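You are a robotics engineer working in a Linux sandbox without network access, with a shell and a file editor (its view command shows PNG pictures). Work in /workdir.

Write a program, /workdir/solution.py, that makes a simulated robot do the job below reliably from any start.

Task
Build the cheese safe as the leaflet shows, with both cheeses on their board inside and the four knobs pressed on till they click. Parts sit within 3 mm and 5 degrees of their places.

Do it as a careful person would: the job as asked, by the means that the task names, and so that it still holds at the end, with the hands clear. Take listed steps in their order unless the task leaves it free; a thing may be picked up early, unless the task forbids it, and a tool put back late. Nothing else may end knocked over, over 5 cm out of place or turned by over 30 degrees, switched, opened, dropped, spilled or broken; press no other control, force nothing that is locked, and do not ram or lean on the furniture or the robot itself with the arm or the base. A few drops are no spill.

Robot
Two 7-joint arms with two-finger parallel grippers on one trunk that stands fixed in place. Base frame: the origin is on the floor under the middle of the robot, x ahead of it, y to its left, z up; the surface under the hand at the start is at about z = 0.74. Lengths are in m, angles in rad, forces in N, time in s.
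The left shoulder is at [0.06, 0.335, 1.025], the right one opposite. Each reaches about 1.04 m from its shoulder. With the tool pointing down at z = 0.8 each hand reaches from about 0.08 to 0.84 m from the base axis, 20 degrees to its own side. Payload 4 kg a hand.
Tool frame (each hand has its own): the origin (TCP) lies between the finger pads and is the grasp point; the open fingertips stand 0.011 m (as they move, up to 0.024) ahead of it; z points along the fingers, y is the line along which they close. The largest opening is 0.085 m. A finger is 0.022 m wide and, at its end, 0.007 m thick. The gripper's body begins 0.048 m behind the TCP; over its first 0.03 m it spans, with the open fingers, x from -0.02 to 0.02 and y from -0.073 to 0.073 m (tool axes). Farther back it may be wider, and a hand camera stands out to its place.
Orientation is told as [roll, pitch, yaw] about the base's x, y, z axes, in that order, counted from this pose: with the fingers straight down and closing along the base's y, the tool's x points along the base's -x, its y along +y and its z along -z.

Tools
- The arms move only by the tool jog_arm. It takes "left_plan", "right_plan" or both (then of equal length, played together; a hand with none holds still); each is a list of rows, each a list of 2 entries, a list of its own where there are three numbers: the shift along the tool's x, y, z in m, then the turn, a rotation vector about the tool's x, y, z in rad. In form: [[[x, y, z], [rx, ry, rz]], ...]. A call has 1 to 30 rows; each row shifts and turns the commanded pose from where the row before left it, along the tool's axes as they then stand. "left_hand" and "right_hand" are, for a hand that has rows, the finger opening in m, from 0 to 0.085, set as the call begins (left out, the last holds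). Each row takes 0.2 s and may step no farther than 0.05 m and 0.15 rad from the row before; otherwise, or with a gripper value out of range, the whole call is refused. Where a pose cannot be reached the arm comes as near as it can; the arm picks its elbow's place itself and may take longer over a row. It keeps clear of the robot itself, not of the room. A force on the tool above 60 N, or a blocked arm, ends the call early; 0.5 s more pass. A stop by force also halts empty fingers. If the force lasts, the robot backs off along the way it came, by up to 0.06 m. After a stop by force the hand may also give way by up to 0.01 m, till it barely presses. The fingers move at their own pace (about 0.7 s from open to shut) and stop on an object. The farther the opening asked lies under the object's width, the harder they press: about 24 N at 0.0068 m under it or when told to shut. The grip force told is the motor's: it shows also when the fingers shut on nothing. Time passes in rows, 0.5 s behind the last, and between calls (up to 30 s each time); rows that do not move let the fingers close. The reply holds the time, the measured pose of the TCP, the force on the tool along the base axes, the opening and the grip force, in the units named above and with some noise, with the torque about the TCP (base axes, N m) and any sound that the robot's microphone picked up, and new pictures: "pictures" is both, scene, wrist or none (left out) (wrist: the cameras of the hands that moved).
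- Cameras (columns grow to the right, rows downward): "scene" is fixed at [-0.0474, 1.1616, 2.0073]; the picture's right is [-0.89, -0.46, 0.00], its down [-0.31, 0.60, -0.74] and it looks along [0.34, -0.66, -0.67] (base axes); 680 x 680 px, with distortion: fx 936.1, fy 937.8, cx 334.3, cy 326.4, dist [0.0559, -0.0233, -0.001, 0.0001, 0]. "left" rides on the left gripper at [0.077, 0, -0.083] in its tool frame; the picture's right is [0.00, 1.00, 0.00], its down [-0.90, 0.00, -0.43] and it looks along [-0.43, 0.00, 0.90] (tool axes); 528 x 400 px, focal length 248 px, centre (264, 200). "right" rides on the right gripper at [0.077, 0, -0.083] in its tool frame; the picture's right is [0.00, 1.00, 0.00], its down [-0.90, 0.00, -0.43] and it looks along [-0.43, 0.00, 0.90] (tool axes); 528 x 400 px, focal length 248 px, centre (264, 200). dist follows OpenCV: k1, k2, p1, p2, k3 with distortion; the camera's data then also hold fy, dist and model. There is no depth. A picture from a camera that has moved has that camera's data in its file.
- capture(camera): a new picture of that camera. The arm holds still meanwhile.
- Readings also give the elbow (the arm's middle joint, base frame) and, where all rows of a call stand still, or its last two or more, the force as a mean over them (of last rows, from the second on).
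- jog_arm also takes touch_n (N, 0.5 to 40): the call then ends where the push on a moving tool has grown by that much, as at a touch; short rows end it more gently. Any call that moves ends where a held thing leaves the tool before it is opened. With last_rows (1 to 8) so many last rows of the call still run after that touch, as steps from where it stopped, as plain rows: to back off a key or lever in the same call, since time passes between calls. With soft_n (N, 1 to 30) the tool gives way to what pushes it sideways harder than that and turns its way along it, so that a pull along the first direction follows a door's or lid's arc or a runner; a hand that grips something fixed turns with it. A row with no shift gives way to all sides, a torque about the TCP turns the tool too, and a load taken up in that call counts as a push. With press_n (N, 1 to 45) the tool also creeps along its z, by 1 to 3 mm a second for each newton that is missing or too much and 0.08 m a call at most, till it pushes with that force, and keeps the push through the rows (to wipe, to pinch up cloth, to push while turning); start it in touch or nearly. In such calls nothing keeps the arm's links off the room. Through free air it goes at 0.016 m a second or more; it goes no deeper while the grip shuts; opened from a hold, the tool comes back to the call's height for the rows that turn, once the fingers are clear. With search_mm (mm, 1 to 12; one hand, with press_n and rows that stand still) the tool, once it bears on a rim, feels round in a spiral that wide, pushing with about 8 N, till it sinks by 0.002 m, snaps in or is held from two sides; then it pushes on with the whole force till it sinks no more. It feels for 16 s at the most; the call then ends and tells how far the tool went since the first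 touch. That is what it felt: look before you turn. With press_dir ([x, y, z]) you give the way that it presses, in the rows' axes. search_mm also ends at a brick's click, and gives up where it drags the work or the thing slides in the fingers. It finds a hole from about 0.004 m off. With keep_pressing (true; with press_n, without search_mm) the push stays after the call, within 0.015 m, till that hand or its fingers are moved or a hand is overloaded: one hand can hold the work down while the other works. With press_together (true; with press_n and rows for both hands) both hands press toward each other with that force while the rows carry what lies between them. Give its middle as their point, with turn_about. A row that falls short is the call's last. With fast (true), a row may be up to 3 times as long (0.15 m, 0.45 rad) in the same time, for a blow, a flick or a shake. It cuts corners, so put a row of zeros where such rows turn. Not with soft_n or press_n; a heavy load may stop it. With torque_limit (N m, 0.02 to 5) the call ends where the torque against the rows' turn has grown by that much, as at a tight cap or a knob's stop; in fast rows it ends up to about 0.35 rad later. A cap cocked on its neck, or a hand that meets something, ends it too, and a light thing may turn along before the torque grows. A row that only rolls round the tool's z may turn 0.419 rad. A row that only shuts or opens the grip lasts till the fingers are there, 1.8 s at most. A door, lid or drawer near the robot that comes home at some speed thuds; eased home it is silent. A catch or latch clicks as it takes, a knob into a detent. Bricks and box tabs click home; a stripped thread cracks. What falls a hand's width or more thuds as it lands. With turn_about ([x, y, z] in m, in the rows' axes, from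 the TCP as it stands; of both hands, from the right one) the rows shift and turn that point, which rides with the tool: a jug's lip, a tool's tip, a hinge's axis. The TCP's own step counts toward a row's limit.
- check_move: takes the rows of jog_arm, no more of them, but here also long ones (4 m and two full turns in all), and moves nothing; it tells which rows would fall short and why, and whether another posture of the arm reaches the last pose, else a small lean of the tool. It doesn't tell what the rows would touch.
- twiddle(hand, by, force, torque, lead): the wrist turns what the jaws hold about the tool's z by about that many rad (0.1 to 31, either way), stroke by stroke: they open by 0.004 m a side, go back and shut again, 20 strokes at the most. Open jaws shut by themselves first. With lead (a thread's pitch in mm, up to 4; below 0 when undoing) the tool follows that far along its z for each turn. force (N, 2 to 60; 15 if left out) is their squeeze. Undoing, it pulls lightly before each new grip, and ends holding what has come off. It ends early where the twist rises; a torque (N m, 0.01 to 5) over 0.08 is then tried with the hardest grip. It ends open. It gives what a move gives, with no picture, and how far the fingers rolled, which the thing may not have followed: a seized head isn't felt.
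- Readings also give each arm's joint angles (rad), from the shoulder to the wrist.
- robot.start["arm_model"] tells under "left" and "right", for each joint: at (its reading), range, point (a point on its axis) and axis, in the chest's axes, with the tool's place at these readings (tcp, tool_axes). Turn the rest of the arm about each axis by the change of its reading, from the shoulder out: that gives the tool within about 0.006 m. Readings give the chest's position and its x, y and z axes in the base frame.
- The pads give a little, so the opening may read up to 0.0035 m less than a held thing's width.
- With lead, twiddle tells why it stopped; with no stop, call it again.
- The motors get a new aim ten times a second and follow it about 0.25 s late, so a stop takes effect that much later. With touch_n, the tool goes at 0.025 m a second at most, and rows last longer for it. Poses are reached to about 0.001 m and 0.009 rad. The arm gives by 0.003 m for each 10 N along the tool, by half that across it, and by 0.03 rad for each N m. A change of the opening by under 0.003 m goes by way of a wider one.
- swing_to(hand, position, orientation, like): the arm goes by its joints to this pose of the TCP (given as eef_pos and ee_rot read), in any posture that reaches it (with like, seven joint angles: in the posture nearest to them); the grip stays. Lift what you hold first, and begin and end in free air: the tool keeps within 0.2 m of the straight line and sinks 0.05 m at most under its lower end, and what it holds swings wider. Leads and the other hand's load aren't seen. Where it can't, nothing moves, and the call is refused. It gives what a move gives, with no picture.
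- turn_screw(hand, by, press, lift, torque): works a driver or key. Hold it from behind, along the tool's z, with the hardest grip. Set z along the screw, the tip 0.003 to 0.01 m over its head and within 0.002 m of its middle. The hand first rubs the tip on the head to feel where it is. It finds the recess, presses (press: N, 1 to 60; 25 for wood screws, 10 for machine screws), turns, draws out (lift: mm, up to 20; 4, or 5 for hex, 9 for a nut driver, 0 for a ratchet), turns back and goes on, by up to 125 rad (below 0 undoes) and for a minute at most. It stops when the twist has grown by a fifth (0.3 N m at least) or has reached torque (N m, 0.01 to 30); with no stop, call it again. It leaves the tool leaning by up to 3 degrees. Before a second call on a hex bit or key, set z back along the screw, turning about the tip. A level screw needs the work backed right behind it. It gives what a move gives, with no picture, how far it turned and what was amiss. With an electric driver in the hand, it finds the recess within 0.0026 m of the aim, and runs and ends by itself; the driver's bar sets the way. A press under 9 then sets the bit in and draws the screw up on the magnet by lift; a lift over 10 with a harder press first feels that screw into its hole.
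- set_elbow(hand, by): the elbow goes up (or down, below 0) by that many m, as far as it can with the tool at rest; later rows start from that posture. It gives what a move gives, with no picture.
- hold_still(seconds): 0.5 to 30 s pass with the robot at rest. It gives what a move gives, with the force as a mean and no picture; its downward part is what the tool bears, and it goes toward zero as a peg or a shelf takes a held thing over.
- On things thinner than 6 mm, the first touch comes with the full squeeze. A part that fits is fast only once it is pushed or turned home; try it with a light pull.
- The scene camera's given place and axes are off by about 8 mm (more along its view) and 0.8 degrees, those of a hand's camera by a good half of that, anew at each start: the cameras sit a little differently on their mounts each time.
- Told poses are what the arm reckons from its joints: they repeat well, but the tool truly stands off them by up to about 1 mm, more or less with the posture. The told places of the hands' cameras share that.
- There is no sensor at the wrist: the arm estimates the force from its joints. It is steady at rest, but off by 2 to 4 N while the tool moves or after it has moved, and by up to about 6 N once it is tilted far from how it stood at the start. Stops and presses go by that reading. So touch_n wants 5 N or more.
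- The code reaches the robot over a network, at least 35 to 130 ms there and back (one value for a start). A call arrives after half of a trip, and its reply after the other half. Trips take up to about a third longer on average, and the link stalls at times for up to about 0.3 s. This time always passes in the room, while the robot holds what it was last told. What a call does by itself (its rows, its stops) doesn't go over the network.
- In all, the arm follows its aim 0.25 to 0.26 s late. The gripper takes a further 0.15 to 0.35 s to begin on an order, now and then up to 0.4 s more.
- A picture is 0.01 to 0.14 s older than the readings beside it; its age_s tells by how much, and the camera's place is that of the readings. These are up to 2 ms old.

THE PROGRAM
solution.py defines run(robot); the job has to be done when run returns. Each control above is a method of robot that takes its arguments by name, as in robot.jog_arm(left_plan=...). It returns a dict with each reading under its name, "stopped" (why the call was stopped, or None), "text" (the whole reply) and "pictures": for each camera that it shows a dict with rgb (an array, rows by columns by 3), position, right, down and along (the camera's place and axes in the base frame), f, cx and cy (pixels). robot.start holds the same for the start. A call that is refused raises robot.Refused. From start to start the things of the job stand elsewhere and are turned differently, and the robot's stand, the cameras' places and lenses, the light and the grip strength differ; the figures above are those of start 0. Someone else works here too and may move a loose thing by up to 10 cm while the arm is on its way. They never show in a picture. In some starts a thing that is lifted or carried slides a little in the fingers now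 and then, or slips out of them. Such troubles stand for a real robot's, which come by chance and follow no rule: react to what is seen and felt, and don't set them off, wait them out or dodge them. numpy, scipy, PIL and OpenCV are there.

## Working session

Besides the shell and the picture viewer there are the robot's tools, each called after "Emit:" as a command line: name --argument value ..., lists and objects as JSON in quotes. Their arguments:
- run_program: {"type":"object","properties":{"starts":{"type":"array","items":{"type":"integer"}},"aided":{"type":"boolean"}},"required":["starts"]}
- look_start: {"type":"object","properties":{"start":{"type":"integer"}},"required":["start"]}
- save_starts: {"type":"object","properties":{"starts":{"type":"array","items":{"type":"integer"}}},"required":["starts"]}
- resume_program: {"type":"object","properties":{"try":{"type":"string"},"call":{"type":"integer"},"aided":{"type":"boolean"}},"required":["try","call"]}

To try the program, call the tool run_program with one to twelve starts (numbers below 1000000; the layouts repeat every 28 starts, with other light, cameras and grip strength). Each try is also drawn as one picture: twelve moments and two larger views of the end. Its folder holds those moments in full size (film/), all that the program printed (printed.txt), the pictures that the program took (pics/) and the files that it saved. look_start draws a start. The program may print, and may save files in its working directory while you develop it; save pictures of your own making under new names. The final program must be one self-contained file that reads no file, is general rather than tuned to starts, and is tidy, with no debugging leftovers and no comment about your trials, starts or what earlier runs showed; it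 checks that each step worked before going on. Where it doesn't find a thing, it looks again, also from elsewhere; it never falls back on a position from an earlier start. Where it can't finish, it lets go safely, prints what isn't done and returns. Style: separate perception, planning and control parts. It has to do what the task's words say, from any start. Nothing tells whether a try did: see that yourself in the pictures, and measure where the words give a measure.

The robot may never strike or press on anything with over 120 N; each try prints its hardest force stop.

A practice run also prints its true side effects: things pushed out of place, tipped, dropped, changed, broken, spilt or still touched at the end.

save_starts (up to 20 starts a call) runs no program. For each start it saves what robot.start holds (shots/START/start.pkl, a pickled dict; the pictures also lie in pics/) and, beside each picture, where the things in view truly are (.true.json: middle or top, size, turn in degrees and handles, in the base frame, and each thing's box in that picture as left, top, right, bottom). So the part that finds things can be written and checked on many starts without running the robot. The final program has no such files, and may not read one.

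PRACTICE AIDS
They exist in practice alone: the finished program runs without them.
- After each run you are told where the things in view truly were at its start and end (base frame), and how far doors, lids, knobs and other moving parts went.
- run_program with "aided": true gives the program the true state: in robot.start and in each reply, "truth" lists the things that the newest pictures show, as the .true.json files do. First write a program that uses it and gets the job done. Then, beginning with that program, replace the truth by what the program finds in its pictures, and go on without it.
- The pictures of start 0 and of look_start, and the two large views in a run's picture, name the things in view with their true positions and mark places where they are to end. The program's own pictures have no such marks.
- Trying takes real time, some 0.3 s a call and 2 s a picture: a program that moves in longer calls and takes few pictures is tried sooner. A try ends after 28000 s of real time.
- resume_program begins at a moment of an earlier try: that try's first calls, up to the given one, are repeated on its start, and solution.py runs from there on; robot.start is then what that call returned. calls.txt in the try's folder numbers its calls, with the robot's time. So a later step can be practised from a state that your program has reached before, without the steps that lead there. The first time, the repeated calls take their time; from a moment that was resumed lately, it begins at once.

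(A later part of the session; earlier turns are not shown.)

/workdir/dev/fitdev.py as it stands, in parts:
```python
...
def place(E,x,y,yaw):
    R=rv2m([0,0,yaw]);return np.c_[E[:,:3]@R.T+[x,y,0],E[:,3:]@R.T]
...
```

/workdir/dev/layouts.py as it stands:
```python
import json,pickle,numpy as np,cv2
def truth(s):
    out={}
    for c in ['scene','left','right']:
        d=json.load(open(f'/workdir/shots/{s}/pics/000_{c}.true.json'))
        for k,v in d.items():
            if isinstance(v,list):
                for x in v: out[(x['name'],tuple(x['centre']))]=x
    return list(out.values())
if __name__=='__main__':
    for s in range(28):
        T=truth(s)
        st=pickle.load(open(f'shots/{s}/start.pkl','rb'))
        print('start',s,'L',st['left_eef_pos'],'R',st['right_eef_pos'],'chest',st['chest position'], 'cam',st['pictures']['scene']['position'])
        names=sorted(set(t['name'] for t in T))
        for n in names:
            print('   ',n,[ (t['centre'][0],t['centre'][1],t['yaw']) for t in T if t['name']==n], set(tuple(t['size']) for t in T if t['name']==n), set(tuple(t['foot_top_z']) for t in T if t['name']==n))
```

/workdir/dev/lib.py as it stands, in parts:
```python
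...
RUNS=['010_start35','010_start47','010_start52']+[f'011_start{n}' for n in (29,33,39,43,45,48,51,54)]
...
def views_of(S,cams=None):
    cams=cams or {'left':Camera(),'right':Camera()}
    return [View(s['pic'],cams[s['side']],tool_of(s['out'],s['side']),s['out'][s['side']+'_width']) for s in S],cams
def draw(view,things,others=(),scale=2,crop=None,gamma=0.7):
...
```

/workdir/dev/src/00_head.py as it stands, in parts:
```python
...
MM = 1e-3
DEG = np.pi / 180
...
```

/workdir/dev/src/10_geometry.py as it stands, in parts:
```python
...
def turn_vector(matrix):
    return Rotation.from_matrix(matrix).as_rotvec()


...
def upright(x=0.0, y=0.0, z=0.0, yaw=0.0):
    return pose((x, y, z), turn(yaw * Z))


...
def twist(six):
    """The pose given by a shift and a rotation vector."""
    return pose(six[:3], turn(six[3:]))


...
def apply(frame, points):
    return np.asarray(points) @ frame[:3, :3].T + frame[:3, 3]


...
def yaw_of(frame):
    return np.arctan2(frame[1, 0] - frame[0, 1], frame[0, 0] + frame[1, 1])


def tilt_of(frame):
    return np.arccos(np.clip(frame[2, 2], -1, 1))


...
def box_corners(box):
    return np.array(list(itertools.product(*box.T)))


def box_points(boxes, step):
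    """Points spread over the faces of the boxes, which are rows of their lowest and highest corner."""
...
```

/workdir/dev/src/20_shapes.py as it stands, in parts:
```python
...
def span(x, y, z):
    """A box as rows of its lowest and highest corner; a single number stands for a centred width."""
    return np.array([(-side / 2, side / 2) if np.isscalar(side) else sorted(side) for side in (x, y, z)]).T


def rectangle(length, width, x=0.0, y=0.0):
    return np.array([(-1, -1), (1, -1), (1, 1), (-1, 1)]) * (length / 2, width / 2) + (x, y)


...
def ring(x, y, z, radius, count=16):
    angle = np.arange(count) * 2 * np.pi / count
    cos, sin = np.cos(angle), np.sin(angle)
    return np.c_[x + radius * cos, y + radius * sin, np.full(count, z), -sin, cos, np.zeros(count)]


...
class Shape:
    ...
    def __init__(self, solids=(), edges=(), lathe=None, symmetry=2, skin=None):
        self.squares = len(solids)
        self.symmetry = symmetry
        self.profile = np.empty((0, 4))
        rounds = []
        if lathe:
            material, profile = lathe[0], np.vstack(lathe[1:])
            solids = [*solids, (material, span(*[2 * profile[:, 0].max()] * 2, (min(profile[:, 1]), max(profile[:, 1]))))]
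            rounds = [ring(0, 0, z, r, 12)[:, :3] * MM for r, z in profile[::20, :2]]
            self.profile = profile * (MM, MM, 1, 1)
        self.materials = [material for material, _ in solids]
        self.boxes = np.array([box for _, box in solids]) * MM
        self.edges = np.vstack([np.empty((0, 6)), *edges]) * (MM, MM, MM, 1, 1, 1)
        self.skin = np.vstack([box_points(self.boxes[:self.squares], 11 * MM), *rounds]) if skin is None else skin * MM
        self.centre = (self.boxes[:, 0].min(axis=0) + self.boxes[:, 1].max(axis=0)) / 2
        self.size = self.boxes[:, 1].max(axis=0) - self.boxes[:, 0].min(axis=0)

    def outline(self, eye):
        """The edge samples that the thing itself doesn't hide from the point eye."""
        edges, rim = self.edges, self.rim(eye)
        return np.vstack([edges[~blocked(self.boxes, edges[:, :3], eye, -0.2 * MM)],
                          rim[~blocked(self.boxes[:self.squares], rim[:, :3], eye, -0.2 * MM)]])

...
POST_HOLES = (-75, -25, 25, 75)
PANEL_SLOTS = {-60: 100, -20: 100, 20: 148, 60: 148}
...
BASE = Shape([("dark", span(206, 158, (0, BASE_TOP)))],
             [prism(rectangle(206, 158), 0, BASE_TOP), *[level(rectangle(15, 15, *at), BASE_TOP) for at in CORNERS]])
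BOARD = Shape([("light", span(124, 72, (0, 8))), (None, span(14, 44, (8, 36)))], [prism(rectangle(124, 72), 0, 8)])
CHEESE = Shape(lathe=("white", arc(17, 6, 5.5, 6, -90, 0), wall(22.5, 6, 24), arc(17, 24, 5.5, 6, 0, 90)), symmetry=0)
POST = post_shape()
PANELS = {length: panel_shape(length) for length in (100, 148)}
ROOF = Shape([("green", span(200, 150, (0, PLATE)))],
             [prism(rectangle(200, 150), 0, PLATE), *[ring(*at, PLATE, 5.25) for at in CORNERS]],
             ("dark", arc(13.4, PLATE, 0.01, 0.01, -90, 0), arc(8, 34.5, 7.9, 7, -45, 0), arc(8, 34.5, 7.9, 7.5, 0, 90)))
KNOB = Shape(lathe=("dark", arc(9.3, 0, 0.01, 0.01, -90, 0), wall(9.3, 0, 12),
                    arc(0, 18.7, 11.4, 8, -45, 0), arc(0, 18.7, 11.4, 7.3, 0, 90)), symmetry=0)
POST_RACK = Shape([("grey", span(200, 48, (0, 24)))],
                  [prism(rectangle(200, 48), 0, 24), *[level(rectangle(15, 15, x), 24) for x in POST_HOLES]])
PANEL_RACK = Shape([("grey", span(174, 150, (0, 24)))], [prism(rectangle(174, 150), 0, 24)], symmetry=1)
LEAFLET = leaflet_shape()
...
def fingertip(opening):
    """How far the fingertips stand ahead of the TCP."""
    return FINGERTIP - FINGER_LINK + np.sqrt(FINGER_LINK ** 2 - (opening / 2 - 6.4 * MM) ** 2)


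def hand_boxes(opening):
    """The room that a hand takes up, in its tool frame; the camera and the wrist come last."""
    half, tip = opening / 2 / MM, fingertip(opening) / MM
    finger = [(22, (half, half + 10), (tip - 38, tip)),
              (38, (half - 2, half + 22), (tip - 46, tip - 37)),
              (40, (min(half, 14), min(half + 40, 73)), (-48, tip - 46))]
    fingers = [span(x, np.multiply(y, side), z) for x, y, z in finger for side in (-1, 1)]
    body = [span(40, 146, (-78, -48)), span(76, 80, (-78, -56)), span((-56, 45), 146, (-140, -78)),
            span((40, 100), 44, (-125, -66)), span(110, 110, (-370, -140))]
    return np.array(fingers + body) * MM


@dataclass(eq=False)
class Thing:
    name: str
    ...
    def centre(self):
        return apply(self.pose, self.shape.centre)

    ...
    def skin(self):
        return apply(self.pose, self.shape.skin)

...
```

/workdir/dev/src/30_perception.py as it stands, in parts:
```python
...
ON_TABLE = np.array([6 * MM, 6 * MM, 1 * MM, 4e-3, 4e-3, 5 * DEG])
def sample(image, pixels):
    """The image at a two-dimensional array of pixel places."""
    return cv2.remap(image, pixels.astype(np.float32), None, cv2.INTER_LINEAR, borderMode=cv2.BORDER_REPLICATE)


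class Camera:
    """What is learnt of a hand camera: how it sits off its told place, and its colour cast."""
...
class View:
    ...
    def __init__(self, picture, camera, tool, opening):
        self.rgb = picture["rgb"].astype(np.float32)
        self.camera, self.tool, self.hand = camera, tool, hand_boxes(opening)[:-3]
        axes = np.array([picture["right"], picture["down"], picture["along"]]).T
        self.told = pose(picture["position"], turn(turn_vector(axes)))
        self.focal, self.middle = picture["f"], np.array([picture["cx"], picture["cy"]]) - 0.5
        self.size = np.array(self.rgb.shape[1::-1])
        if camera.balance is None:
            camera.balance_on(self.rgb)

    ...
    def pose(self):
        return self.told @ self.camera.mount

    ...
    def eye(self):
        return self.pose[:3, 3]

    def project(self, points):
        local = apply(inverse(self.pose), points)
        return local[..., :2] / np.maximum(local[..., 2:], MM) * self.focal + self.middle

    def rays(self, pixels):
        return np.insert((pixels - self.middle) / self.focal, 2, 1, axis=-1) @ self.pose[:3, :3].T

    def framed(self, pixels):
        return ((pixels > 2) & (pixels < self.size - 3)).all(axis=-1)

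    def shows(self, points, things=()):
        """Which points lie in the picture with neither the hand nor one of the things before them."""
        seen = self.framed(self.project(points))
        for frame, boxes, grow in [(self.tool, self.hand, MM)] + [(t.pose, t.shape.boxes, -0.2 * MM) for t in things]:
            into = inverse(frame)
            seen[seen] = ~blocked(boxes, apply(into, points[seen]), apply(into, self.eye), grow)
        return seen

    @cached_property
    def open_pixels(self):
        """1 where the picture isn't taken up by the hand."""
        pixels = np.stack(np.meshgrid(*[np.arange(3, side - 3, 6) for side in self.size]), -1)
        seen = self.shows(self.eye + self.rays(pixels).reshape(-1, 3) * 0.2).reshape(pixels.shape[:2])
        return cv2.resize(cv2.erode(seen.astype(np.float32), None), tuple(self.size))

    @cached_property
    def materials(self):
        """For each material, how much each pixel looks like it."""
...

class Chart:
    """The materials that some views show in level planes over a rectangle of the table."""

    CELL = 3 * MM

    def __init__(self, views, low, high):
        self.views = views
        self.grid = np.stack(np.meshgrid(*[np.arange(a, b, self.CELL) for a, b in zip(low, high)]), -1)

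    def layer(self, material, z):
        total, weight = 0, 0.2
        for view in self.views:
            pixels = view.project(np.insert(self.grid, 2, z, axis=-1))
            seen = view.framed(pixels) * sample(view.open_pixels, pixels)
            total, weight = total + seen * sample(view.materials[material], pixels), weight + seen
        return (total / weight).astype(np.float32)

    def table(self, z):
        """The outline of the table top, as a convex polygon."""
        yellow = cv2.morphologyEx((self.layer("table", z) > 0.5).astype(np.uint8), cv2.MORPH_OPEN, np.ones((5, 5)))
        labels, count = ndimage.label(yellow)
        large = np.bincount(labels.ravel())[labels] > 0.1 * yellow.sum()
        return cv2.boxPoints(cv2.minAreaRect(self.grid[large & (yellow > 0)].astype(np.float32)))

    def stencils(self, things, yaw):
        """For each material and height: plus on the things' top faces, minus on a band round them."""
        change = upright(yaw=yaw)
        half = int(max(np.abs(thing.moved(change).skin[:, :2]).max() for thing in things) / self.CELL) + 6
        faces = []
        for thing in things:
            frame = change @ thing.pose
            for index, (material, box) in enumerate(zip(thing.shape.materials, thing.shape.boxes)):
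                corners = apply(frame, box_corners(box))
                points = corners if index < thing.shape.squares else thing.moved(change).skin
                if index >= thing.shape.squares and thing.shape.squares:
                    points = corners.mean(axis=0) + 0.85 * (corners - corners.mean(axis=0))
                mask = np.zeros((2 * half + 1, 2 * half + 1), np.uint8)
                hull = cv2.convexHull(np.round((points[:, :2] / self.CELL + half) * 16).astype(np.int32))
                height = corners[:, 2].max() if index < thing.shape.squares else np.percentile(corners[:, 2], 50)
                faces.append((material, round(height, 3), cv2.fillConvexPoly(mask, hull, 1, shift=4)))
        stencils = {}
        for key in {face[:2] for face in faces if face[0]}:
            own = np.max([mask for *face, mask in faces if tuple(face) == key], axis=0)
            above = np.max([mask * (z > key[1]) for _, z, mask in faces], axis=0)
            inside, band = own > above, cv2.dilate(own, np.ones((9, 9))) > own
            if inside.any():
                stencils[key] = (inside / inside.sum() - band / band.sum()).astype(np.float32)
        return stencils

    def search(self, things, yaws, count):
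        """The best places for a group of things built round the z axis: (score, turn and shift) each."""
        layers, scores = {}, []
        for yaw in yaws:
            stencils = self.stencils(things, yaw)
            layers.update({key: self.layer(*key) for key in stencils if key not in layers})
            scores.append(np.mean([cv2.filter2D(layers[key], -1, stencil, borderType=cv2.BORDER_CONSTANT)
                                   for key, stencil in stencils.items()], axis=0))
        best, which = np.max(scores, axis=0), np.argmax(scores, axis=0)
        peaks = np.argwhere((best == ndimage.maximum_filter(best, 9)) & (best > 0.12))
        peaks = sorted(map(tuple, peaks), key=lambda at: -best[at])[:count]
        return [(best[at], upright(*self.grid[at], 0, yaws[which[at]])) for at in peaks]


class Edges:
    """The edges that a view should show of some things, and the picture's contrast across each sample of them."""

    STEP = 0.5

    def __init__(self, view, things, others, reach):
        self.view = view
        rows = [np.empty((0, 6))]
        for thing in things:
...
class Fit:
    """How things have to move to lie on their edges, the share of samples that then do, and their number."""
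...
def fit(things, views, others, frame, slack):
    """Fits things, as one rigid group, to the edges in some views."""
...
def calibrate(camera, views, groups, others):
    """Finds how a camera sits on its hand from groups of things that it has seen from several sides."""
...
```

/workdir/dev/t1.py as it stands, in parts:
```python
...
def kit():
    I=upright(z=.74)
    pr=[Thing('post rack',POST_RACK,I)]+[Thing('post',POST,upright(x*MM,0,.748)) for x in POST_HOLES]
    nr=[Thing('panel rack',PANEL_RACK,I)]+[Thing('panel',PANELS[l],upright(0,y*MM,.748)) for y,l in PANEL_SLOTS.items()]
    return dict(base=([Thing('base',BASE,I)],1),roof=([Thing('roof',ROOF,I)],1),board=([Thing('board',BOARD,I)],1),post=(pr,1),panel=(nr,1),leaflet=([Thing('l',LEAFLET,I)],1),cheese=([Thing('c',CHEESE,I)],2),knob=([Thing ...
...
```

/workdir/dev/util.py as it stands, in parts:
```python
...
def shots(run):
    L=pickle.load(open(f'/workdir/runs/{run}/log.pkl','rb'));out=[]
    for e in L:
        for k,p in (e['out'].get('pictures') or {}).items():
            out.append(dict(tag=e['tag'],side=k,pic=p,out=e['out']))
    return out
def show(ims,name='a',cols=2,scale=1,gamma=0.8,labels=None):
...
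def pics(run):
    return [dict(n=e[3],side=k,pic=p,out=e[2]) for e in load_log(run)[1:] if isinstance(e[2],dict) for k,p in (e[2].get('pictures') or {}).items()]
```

```bash
cd /workdir/dev; python3 - <<'E'
s=open('src/30_perception.py').read()
a=s.index('    @cached_property\n    def open_pixels');b=s.index('    @cached_property\n    def materials')
s=s[:a]+'''    def open_pixels(self, things):
        """1 where the picture is taken up neither by the hand nor by one of the things."""
        pixels = np.stack(np.meshgrid(*[np.arange(3, side - 3, 6) for side in self.size]), -1)
        seen = self.shows(self.eye + self.rays(pixels).reshape(-1, 3) * 0.2).reshape(pixels.shape[:2])
        mask = cv2.resize(seen.astype(np.float32), tuple(self.size))
        for thing in things:
            ahead = thing.skin[(thing.skin - self.eye) @ self.pose[:3, 2] > 0.02]
            if len(ahead):
                cv2.fillConvexPoly(mask, cv2.convexHull(self.project(ahead).round().astype(np.int32)), 0)
        return cv2.erode(mask, np.ones((5, 5)))

'''+s[b:]
a=s.index('class Chart');b=s.index('class Edges')
s=s[:a]+'''class Chart:
    """The materials that some views show in level planes over a rectangle, leaving out the known things."""

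    CELL = 3 * MM

    def __init__(self, views, low, high, known=()):
        self.views = [(view, view.open_pixels(known)) for view in views]
        self.grid = np.stack(np.meshgrid(*[np.arange(a, b, self.CELL) for a, b in zip(low, high)]), -1)

    def layer(self, material, z):
        total, weight = 0, 0.3
        for view, open_pixels in self.views:
            pixels = view.project(np.insert(self.grid, 2, z, axis=-1))
            seen = view.framed(pixels) * sample(open_pixels, pixels)
            total, weight = total + seen * sample(view.materials[material], pixels), weight + seen
        return (total / weight).astype(np.float32)

    def table(self, z):
        """The outline of the table top, as a rectangle."""
        yellow = cv2.morphologyEx((self.layer("table", z) > 0.5).astype(np.uint8), cv2.MORPH_OPEN, np.ones((3, 3)))
        labels = ndimage.label(yellow)[0]
        sizes = np.bincount(labels.ravel(), yellow.ravel())
        return cv2.boxPoints(cv2.minAreaRect(self.grid[sizes[labels] > 0.25 * sizes.max()].astype(np.float32)))

    def stencils(self, things):
        """For each material and height: plus on the top faces of the things, minus on a band round them."""
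        half = int(max(np.abs(thing.skin[:, :2]).max() for thing in things) / self.CELL) + 6
        faces = []
        for thing in things:
            for index, (material, box) in enumerate(zip(thing.shape.materials, thing.shape.boxes)):
                square = index < thing.shape.squares
                points = apply(thing.pose, box_corners(box) if square else thing.shape.hoops)
                hull = cv2.convexHull(np.round((points[:, :2] / self.CELL + half) * 16).astype(np.int32))
                mask = cv2.fillConvexPoly(np.zeros((2 * half + 1, 2 * half + 1), np.uint8), hull, 1, shift=4)
                height = points[:, 2].max() - (0 if square else np.ptp(points[:, 2]) / 3)
                faces.append((material, round(height, 3), mask))
        stencils = {}
        for key in {face[:2] for face in faces if face[0]}:
            own = np.max([mask for *face, mask in faces if tuple(face) == key], axis=0)
            above = np.max([mask * (z > key[1]) for _, z, mask in faces], axis=0)
            inside, band = own > above, cv2.dilate(own, np.ones((9, 9))) > own
            if inside.any():
                stencils[key] = (inside / inside.sum() - band / band.sum()).astype(np.float32)
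        return stencils

    def search(self, things, yaws):
        """The places that suit a group of things which stands round the z axis: (score, move), the best first."""
        layers, scores = {}, []
        for yaw in yaws:
            stencils = self.stencils([thing.moved(upright(yaw=yaw)) for thing in things])
            layers.update({key: self.layer(*key) for key in stencils if key not in layers})
            scores.append(np.mean([cv2.filter2D(layers[key], -1, stencil, borderType=cv2.BORDER_CONSTANT)
                                   for key, stencil in stencils.items()], axis=0))
        best, which = np.max(scores, axis=0), np.argmax(scores, axis=0)
        peaks = map(tuple, np.argwhere((best == ndimage.maximum_filter(best, 9)) & (best > 0.15)))
        places = [(best[at], upright(*self.grid[at], 0, yaws[which[at]])) for at in peaks]
        return sorted(places, key=lambda place: -place[0])


'''+s[b:]
s+='''

class Bench:
    """What is known of the table and of the things on it."""

    AREA = (0.25, -0.9), (1.15, 0.7)

    def __init__(self):
        self.height = 0.74
        self.outline = None
        self.things = []

    def family(self, thing):
        """A thing and all that it carries."""
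        return [thing] + [member for other in self.things if other.holder is thing for member in self.family(other)]

    def besides(self, *things):
        return [other for other in self.things if other not in things]

    def move(self, thing, change):
        for member in self.family(thing):
            member.pose = change @ member.pose

    def margin(self, point):
        """How far a point lies inside the table's outline."""
        return cv2.pointPolygonTest(self.outline, (float(point[0]), float(point[1])), True)

    def places(self, group, views, known, area=AREA):
        """Where the colours suggest that a group of things stands, as it now rests: (score, move), the best first."""
        leader = group[0]
        home = upright(*-leader.centre[:2])
        turns = leader.shape.symmetry if len(group) == 1 and tilt_of(leader.pose) < 0.1 else 1
        yaws = np.arange(0, 360 / turns, 6) * DEG if turns else [0]
        places = Chart(views, *area, known).search([thing.moved(home) for thing in group], yaws)
        return [(score, move @ home) for score, move in places if self.margin(move[:2, 3]) > 0]

    def find(self, group, views, known, area=AREA):
        """The best fit of a group of things among the places that suit its colours."""
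        best, merit = Fit(np.eye(4), 0, 0), 0
        for score, move in self.places(group, views, known, area)[:5]:
            moved = [thing.moved(move) for thing in group]
            found = fit(moved, views, known, upright(*moved[0].centre), ON_TABLE)
            print('   ', group[0].name, round(score, 2), round(found.support, 2), found.samples, (found.change @ moved[0].pose)[:3, 3].round(4), round(yaw_of(found.change @ moved[0].pose) / DEG, 1))
            if score * found.support > merit:
                best, merit = Fit(found.change @ move, found.support, found.samples), score * found.support
        return best
'''
open('src/30_perception.py','w').write(s)
s=open('src/20_shapes.py').read()
a=s.index('        self.squares = len(solids)');b=s.index('        self.centre = (self.boxes')
s=s[:a]+'''        self.squares, self.symmetry = len(solids), symmetry
        self.profile, self.hoops = np.empty((0, 4)), np.empty((0, 3))
        if lathe:
            r, z = np.vstack(lathe[1:]).T[:2]
            solids = [*solids, (lathe[0], span(2 * r.max(), 2 * r.max(), (z.min(), z.max())))]
            self.profile = np.vstack(lathe[1:]) * (MM, MM, 1, 1)
            self.hoops = np.vstack([ring(0, 0, *at, 12)[:, :3] for at in zip(z[::15], r[::15])]) * MM
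        self.materials = [material for material, _ in solids]
        self.boxes = np.array([box for _, box in solids]) * MM
        self.edges = np.vstack([np.empty((0, 6)), *edges]) * (MM, MM, MM, 1, 1, 1)
        self.skin = np.vstack([box_points(self.boxes[:self.squares], 11 * MM), self.hoops]) if skin is None else skin * MM
'''+s[b:]
open('src/20_shapes.py','w').write(s)
E
cat > t2.py <<'E'
from lib import *
import sys,io,contextlib
def kit():
    I=upright(z=.74)
    pr=[Thing('post rack',POST_RACK,I)]+[Thing('post',POST,upright(x*MM,0,.748)) for x in POST_HOLES]
    nr=[Thing('panel rack',PANEL_RACK,I)]+[Thing('panel',PANELS[l],upright(0,y*MM,.748)) for y,l in PANEL_SLOTS.items()]
    return [[Thing('base',BASE,I)],[Thing('roof',ROOF,I)],[Thing('board',BOARD,I)],pr,nr,[Thing('leaflet',LEAFLET,I)]]+[[Thing('cheese',CHEESE,I)] for _ in range(2)]+[[Thing('knob',KNOB,I)] for _ in range(4)]
ims=[]
for r in [RUNS[int(i)] for i in sys.argv[1:]]:
    V,cams=views_of(pics(r));t0=time.time();B=Bench()
    B.outline=Chart(V,*B.AREA).table(.74);K=kit();print(r,B.outline.round(2).tolist())
    for g in K[:2]:
        g[0].pose=B.places(g,V,B.things)[0][1]@g[0].pose;B.things+=g
    for c in cams.values():
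        P=calibrate(c,[v for v in V if v.camera is c],K[:2],[[],[]]);print((c.mount[:3,3]*1e3).round(1),(turn_vector(c.mount[:3,:3])*1e3).round(1),[(p[:3,3]*1e3).round(1) for p in P])
    for g,p in zip(K,P): g[0].pose=p
    for g in K[2:]:
        f=B.find(g,V,B.things)
        for t in g: t.pose=f.change@t.pose
        B.things+=g
    print(time.time()-t0)
    ims+=[draw(v,B.things,scale=2) for v in (V[1],V[2],V[4],V[5])]
show(ims,cols=2,gamma=1,scale=0.9)
E
python3 t2.py 0
```

```text
010_start35 [[0.3499999940395355, -0.8500000238418579], [1.1200000047683716, -0.8500000238418579], [1.1399999856948853, 0.46000000834465027], [0.36000001430511475, 0.46000000834465027]]
[-1.3 -1.  -1.3] [ 7.2 -1.1 -0.2] [array([ 653.7, -229.3,  737.7]), array([714.3,  92. , 739.6])]
[ 2.4 -0.4 -2.9] [-6.8  1.6  1. ] [array([ 652.7, -229.1,  738.2]), array([713. ,  91. , 739.9])]
    board 0.79 0.65 440 [ 0.4414 -0.2371  0.7388] 100.8
    board 0.34 0.39 366 [ 0.5826 -0.4281  0.7413] 71.1
    board 0.31 0.4 380 [ 0.6154 -0.412   0.741 ] 161.1
    board 0.31 0.22 320 [ 0.5628 -0.4942  0.7399] 76.9
    board 0.27 0.32 320 [ 0.4296 -0.1712  0.7392] 99.4
    post rack 0.29 0.47 1882 [0.4703 0.0348 0.7394] 61.9
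    post rack 0.21 0.25 2120 [0.4968 0.0534 0.7397] 62.8
    post rack 0.21 0.34 2293 [0.494  0.0789 0.7394] 61.9
    post rack 0.2 0.22 1618 [ 0.5554 -0.4602  0.7403] 77.2
    post rack 0.2 0.22 1790 [ 0.565  -0.4425  0.7384] 73.5
    panel rack 0.62 0.66 1774 [ 0.6121 -0.4656  0.7403] -109.2
    panel rack 0.39 0.47 1681 [ 0.6498 -0.4787  0.7404] -109.2
    panel rack 0.37 0.44 1814 [ 0.5737 -0.4521  0.7406] -109.2
    panel rack 0.27 0.37 1592 [ 0.6878 -0.4914  0.7406] 70.7
    panel rack 0.19 0.35 1828 [ 0.5356 -0.4386  0.741 ] 70.5
    leaflet 0.4 0.83 148 [ 0.8362 -0.278   0.7429] 7.6
    leaflet 0.35 0.49 183 [ 0.8285 -0.2158  0.7418] 7.6
    leaflet 0.3 0.26 43 [ 1.0793 -0.3935  0.7403] 22.4
    leaflet 0.3 0.29 44 [ 1.0819 -0.3855  0.7399] 24.5
    leaflet 0.27 0.29 80 [ 1.0295 -0.2463  0.7401] 7.9
    cheese 0.65 0.5 309 [ 0.4518 -0.3566  0.738 ] 0.0
    cheese 0.55 0.52 82 [ 0.754  -0.6675  0.7397] 0.0
    cheese 0.38 0.27 444 [ 0.971  -0.0669  0.7416] -0.0
    cheese 0.35 0.19 452 [ 0.8857 -0.0803  0.7401] -0.0
    cheese 0.27 0.25 108 [ 1.0627 -0.0059  0.7401] -0.0
    cheese 0.55 0.52 82 [ 0.754  -0.6675  0.7397] 0.0
    cheese 0.38 0.27 444 [ 0.971  -0.0669  0.7416] -0.0
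    cheese 0.35 0.19 452 [ 0.8857 -0.0803  0.7401] -0.0
    cheese 0.27 0.25 108 [ 1.0627 -0.0059  0.7401] -0.0
    cheese 0.25 0.26 32 [1.1158e+00 7.0000e-04 7.4010e-01] 0.0
    knob 0.47 0.77 342 [ 0.6824 -0.0887  0.7391] 0.0
    knob 0.43 0.82 182 [0.7276 0.315  0.7402] 0.0
    knob 0.42 0.84 179 [0.5192 0.2035 0.7395] 0.0
    knob 0.41 0.83 162 [0.5677 0.3151 0.7396] -0.0
    knob 0.34 0.58 59 [0.4494 0.4563 0.7403] -0.0
    knob 0.43 0.82 182 [0.7276 0.315  0.7402] 0.0
    knob 0.42 0.84 179 [0.5192 0.2035 0.7395] 0.0
    knob 0.41 0.83 162 [0.5677 0.3151 0.7396] -0.0
    knob 0.34 0.58 59 [0.4494 0.4563 0.7403] -0.0
    knob 0.33 0.31 57 [0.8249 0.4534 0.74  ] 0.0
    knob 0.43 0.82 182 [0.7276 0.315  0.7402] 0.0
    knob 0.41 0.83 162 [0.5677 0.3151 0.7396] -0.0
    knob 0.34 0.58 59 [0.4494 0.4563 0.7403] -0.0
    knob 0.33 0.31 57 [0.8249 0.4534 0.74  ] 0.0
    knob 0.17 0.35 117 [0.6552 0.4574 0.7398] -0.0
    knob 0.41 0.83 162 [0.5677 0.3151 0.7396] -0.0
    knob 0.34 0.58 59 [0.4494 0.4563 0.7403] -0.0
    knob 0.33 0.31 57 [0.8249 0.4534 0.74  ] 0.0
    knob 0.17 0.35 117 [0.6552 0.4574 0.7398] -0.0
    knob 0.17 0.22 167 [ 0.3468 -0.2101  0.7396] 0.0
12.657345294952393
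```

View /workdir/dev/a.png

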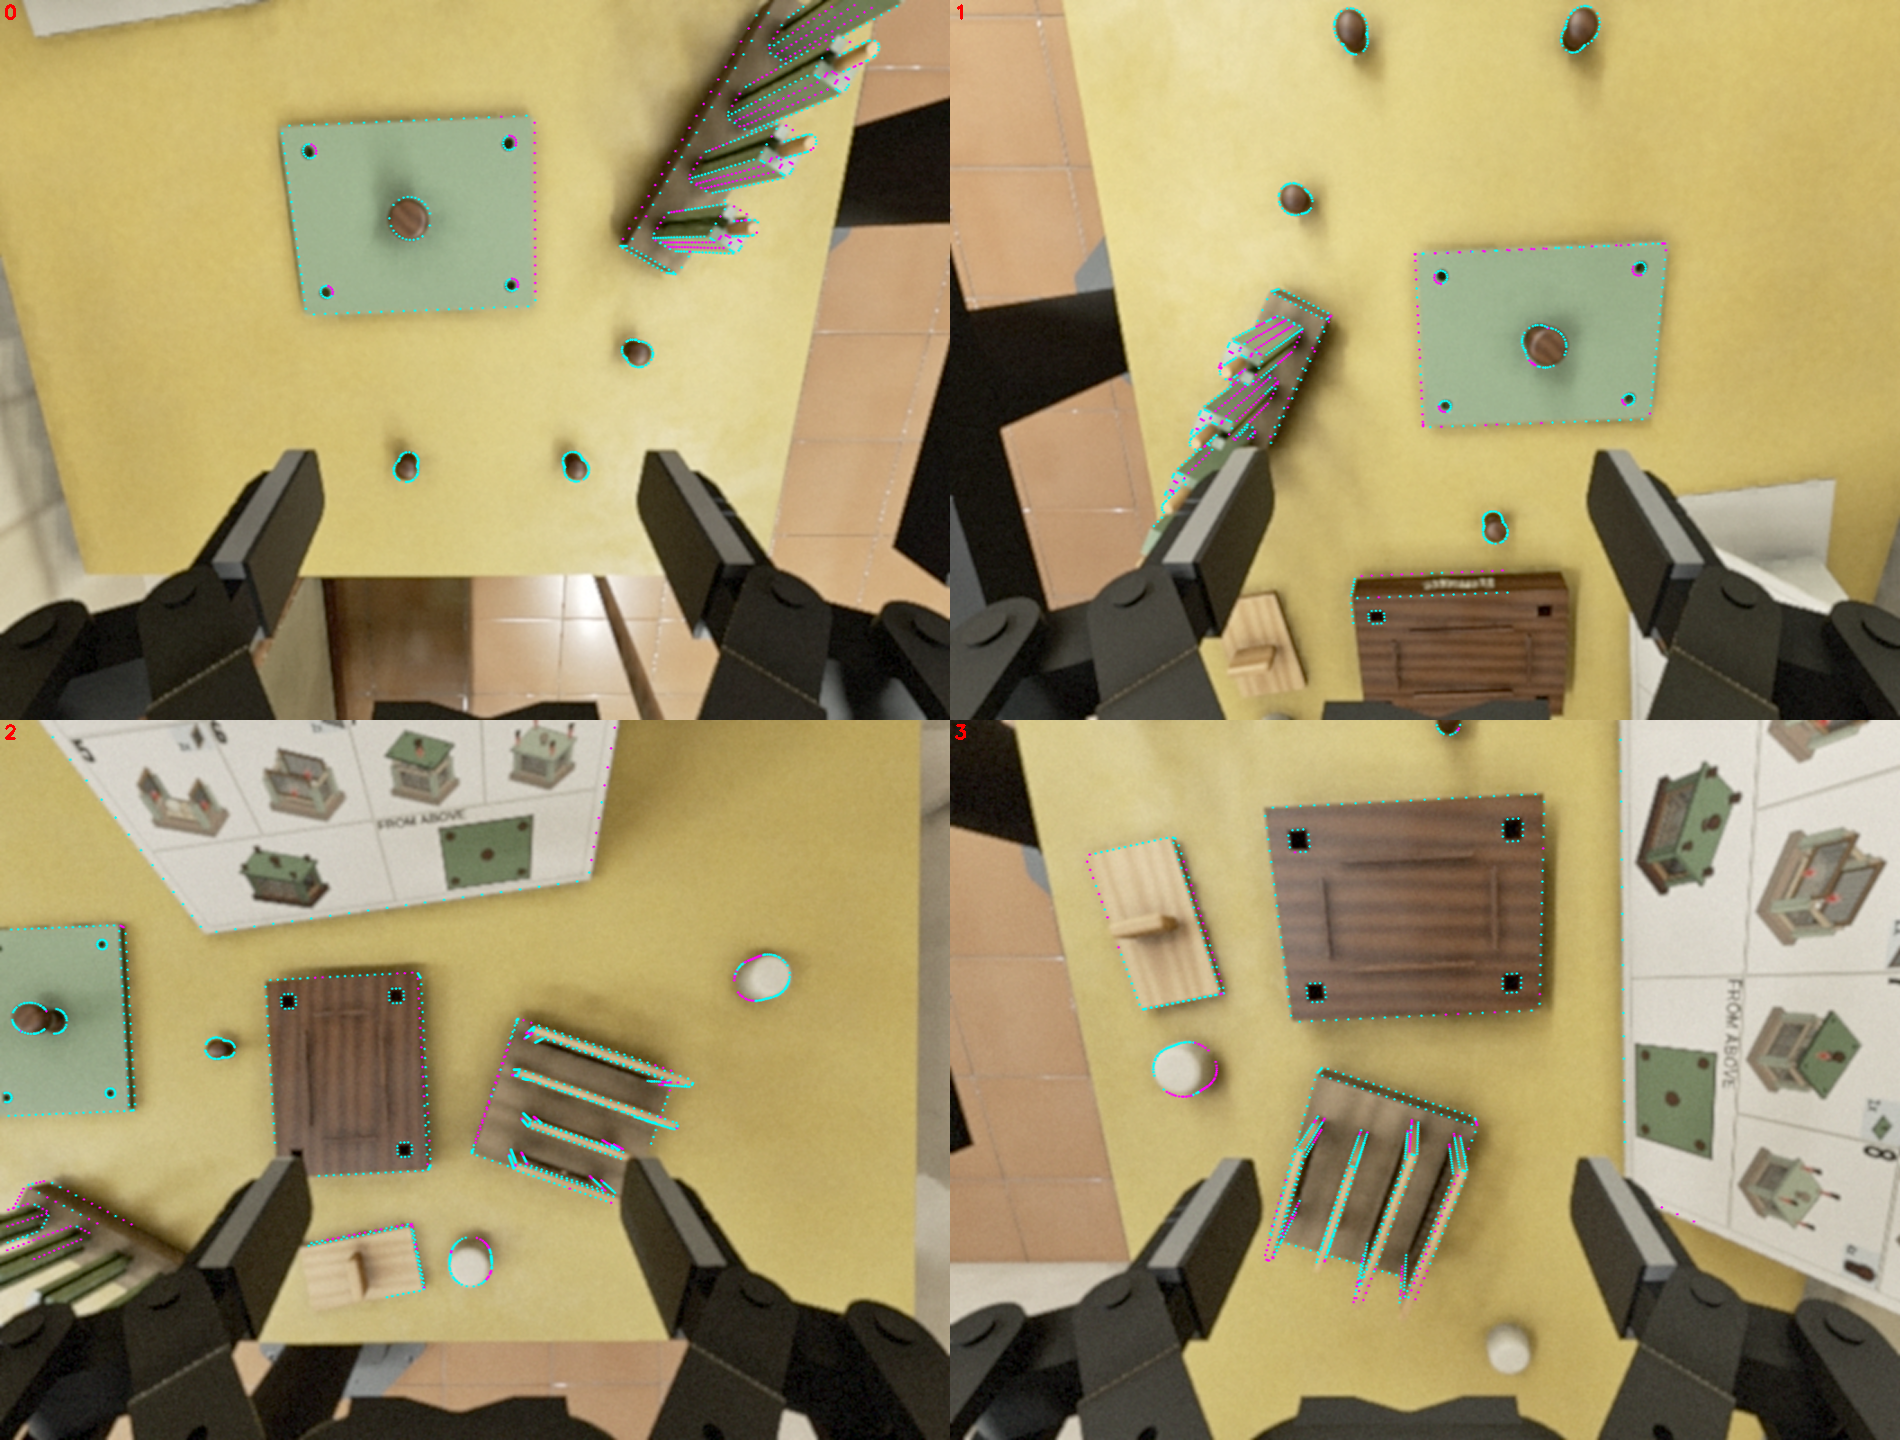

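```bash
cd /workdir/dev; python3 - <<'E'
s=open('src/20_shapes.py').read()
a=s.index('def hand_boxes');b=s.index('@dataclass(eq=False)\nclass Thing')
s=s[:a]+'''def finger_boxes(opening):
    """The fingers, their links and the palm, in the tool frame."""
    half, tip = opening / 2 / MM, fingertip(opening) / MM
    finger = [(22, (half, half + 8), (tip - 38, tip)), (15, (half, half + 12), (tip - 38, tip - 8)),
              (16, (half, half + 17), (tip - 46, tip - 36))]
    for share in (0, 0.2, 0.4):
        y, z = half + 8 - share * (half - 5), tip - 46 - share * (tip + 30)
        finger += [(36, (y - 7, y + 6), (z - 7, z + 5)), (18, (y, y + 17 + 70 * share), (z - 7, z + 3))]
    fingers = [span(x, np.multiply(y, side), z) for x, y, z in finger for side in (-1, 1)]
    return np.array([*fingers, span(44, 80, (-78, -53))]) * MM


def hand_boxes(opening):
    """All the room that a hand takes up, with its camera and wrist."""
    body = [span(40, 146, (-78, -48)), span((-56, 45), 146, (-140, -78)), span((40, 100), 44, (-125, -66)),
            span(110, 110, (-370, -140))]
    return np.vstack([finger_boxes(opening), np.array(body) * MM])


'''+s[b:]
open('src/20_shapes.py','w').write(s)
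s=open('src/30_perception.py').read()
s=s.replace("hand_boxes(opening)[:-3]","finger_boxes(opening)")
open('src/30_perception.py','w').write(s)
E
cat > t3.py <<'E'
from lib import *
import pickle
K=pickle.load(open('cal0.pkl','rb'));S7=shots('007_start0');cams={'left':Camera(),'right':Camera()}
cams['left'].mount=twist(K['cL'][:6]);cams['right'].mount=twist(K['cR'][:6])
V,_=views_of([S7[i] for i in (1,0,4,24,20,13)],cams);ims=[]
for v in V:
    px=np.stack(np.meshgrid(np.arange(528),np.arange(400)),-1)
    m=v.shows(v.eye+v.rays(px).reshape(-1,3)*.3).reshape(400,528).astype(np.uint8)
    im=(255*(v.rgb/255)**.5).astype(np.uint8);im[cv2.morphologyEx(m,cv2.MORPH_GRADIENT,np.ones((2,2)))>0]=(255,0,0);ims.append(im[180:])
show(ims,cols=2,gamma=1,scale=1.6)
E
python3 t3.py
```

```text
(no output)
```

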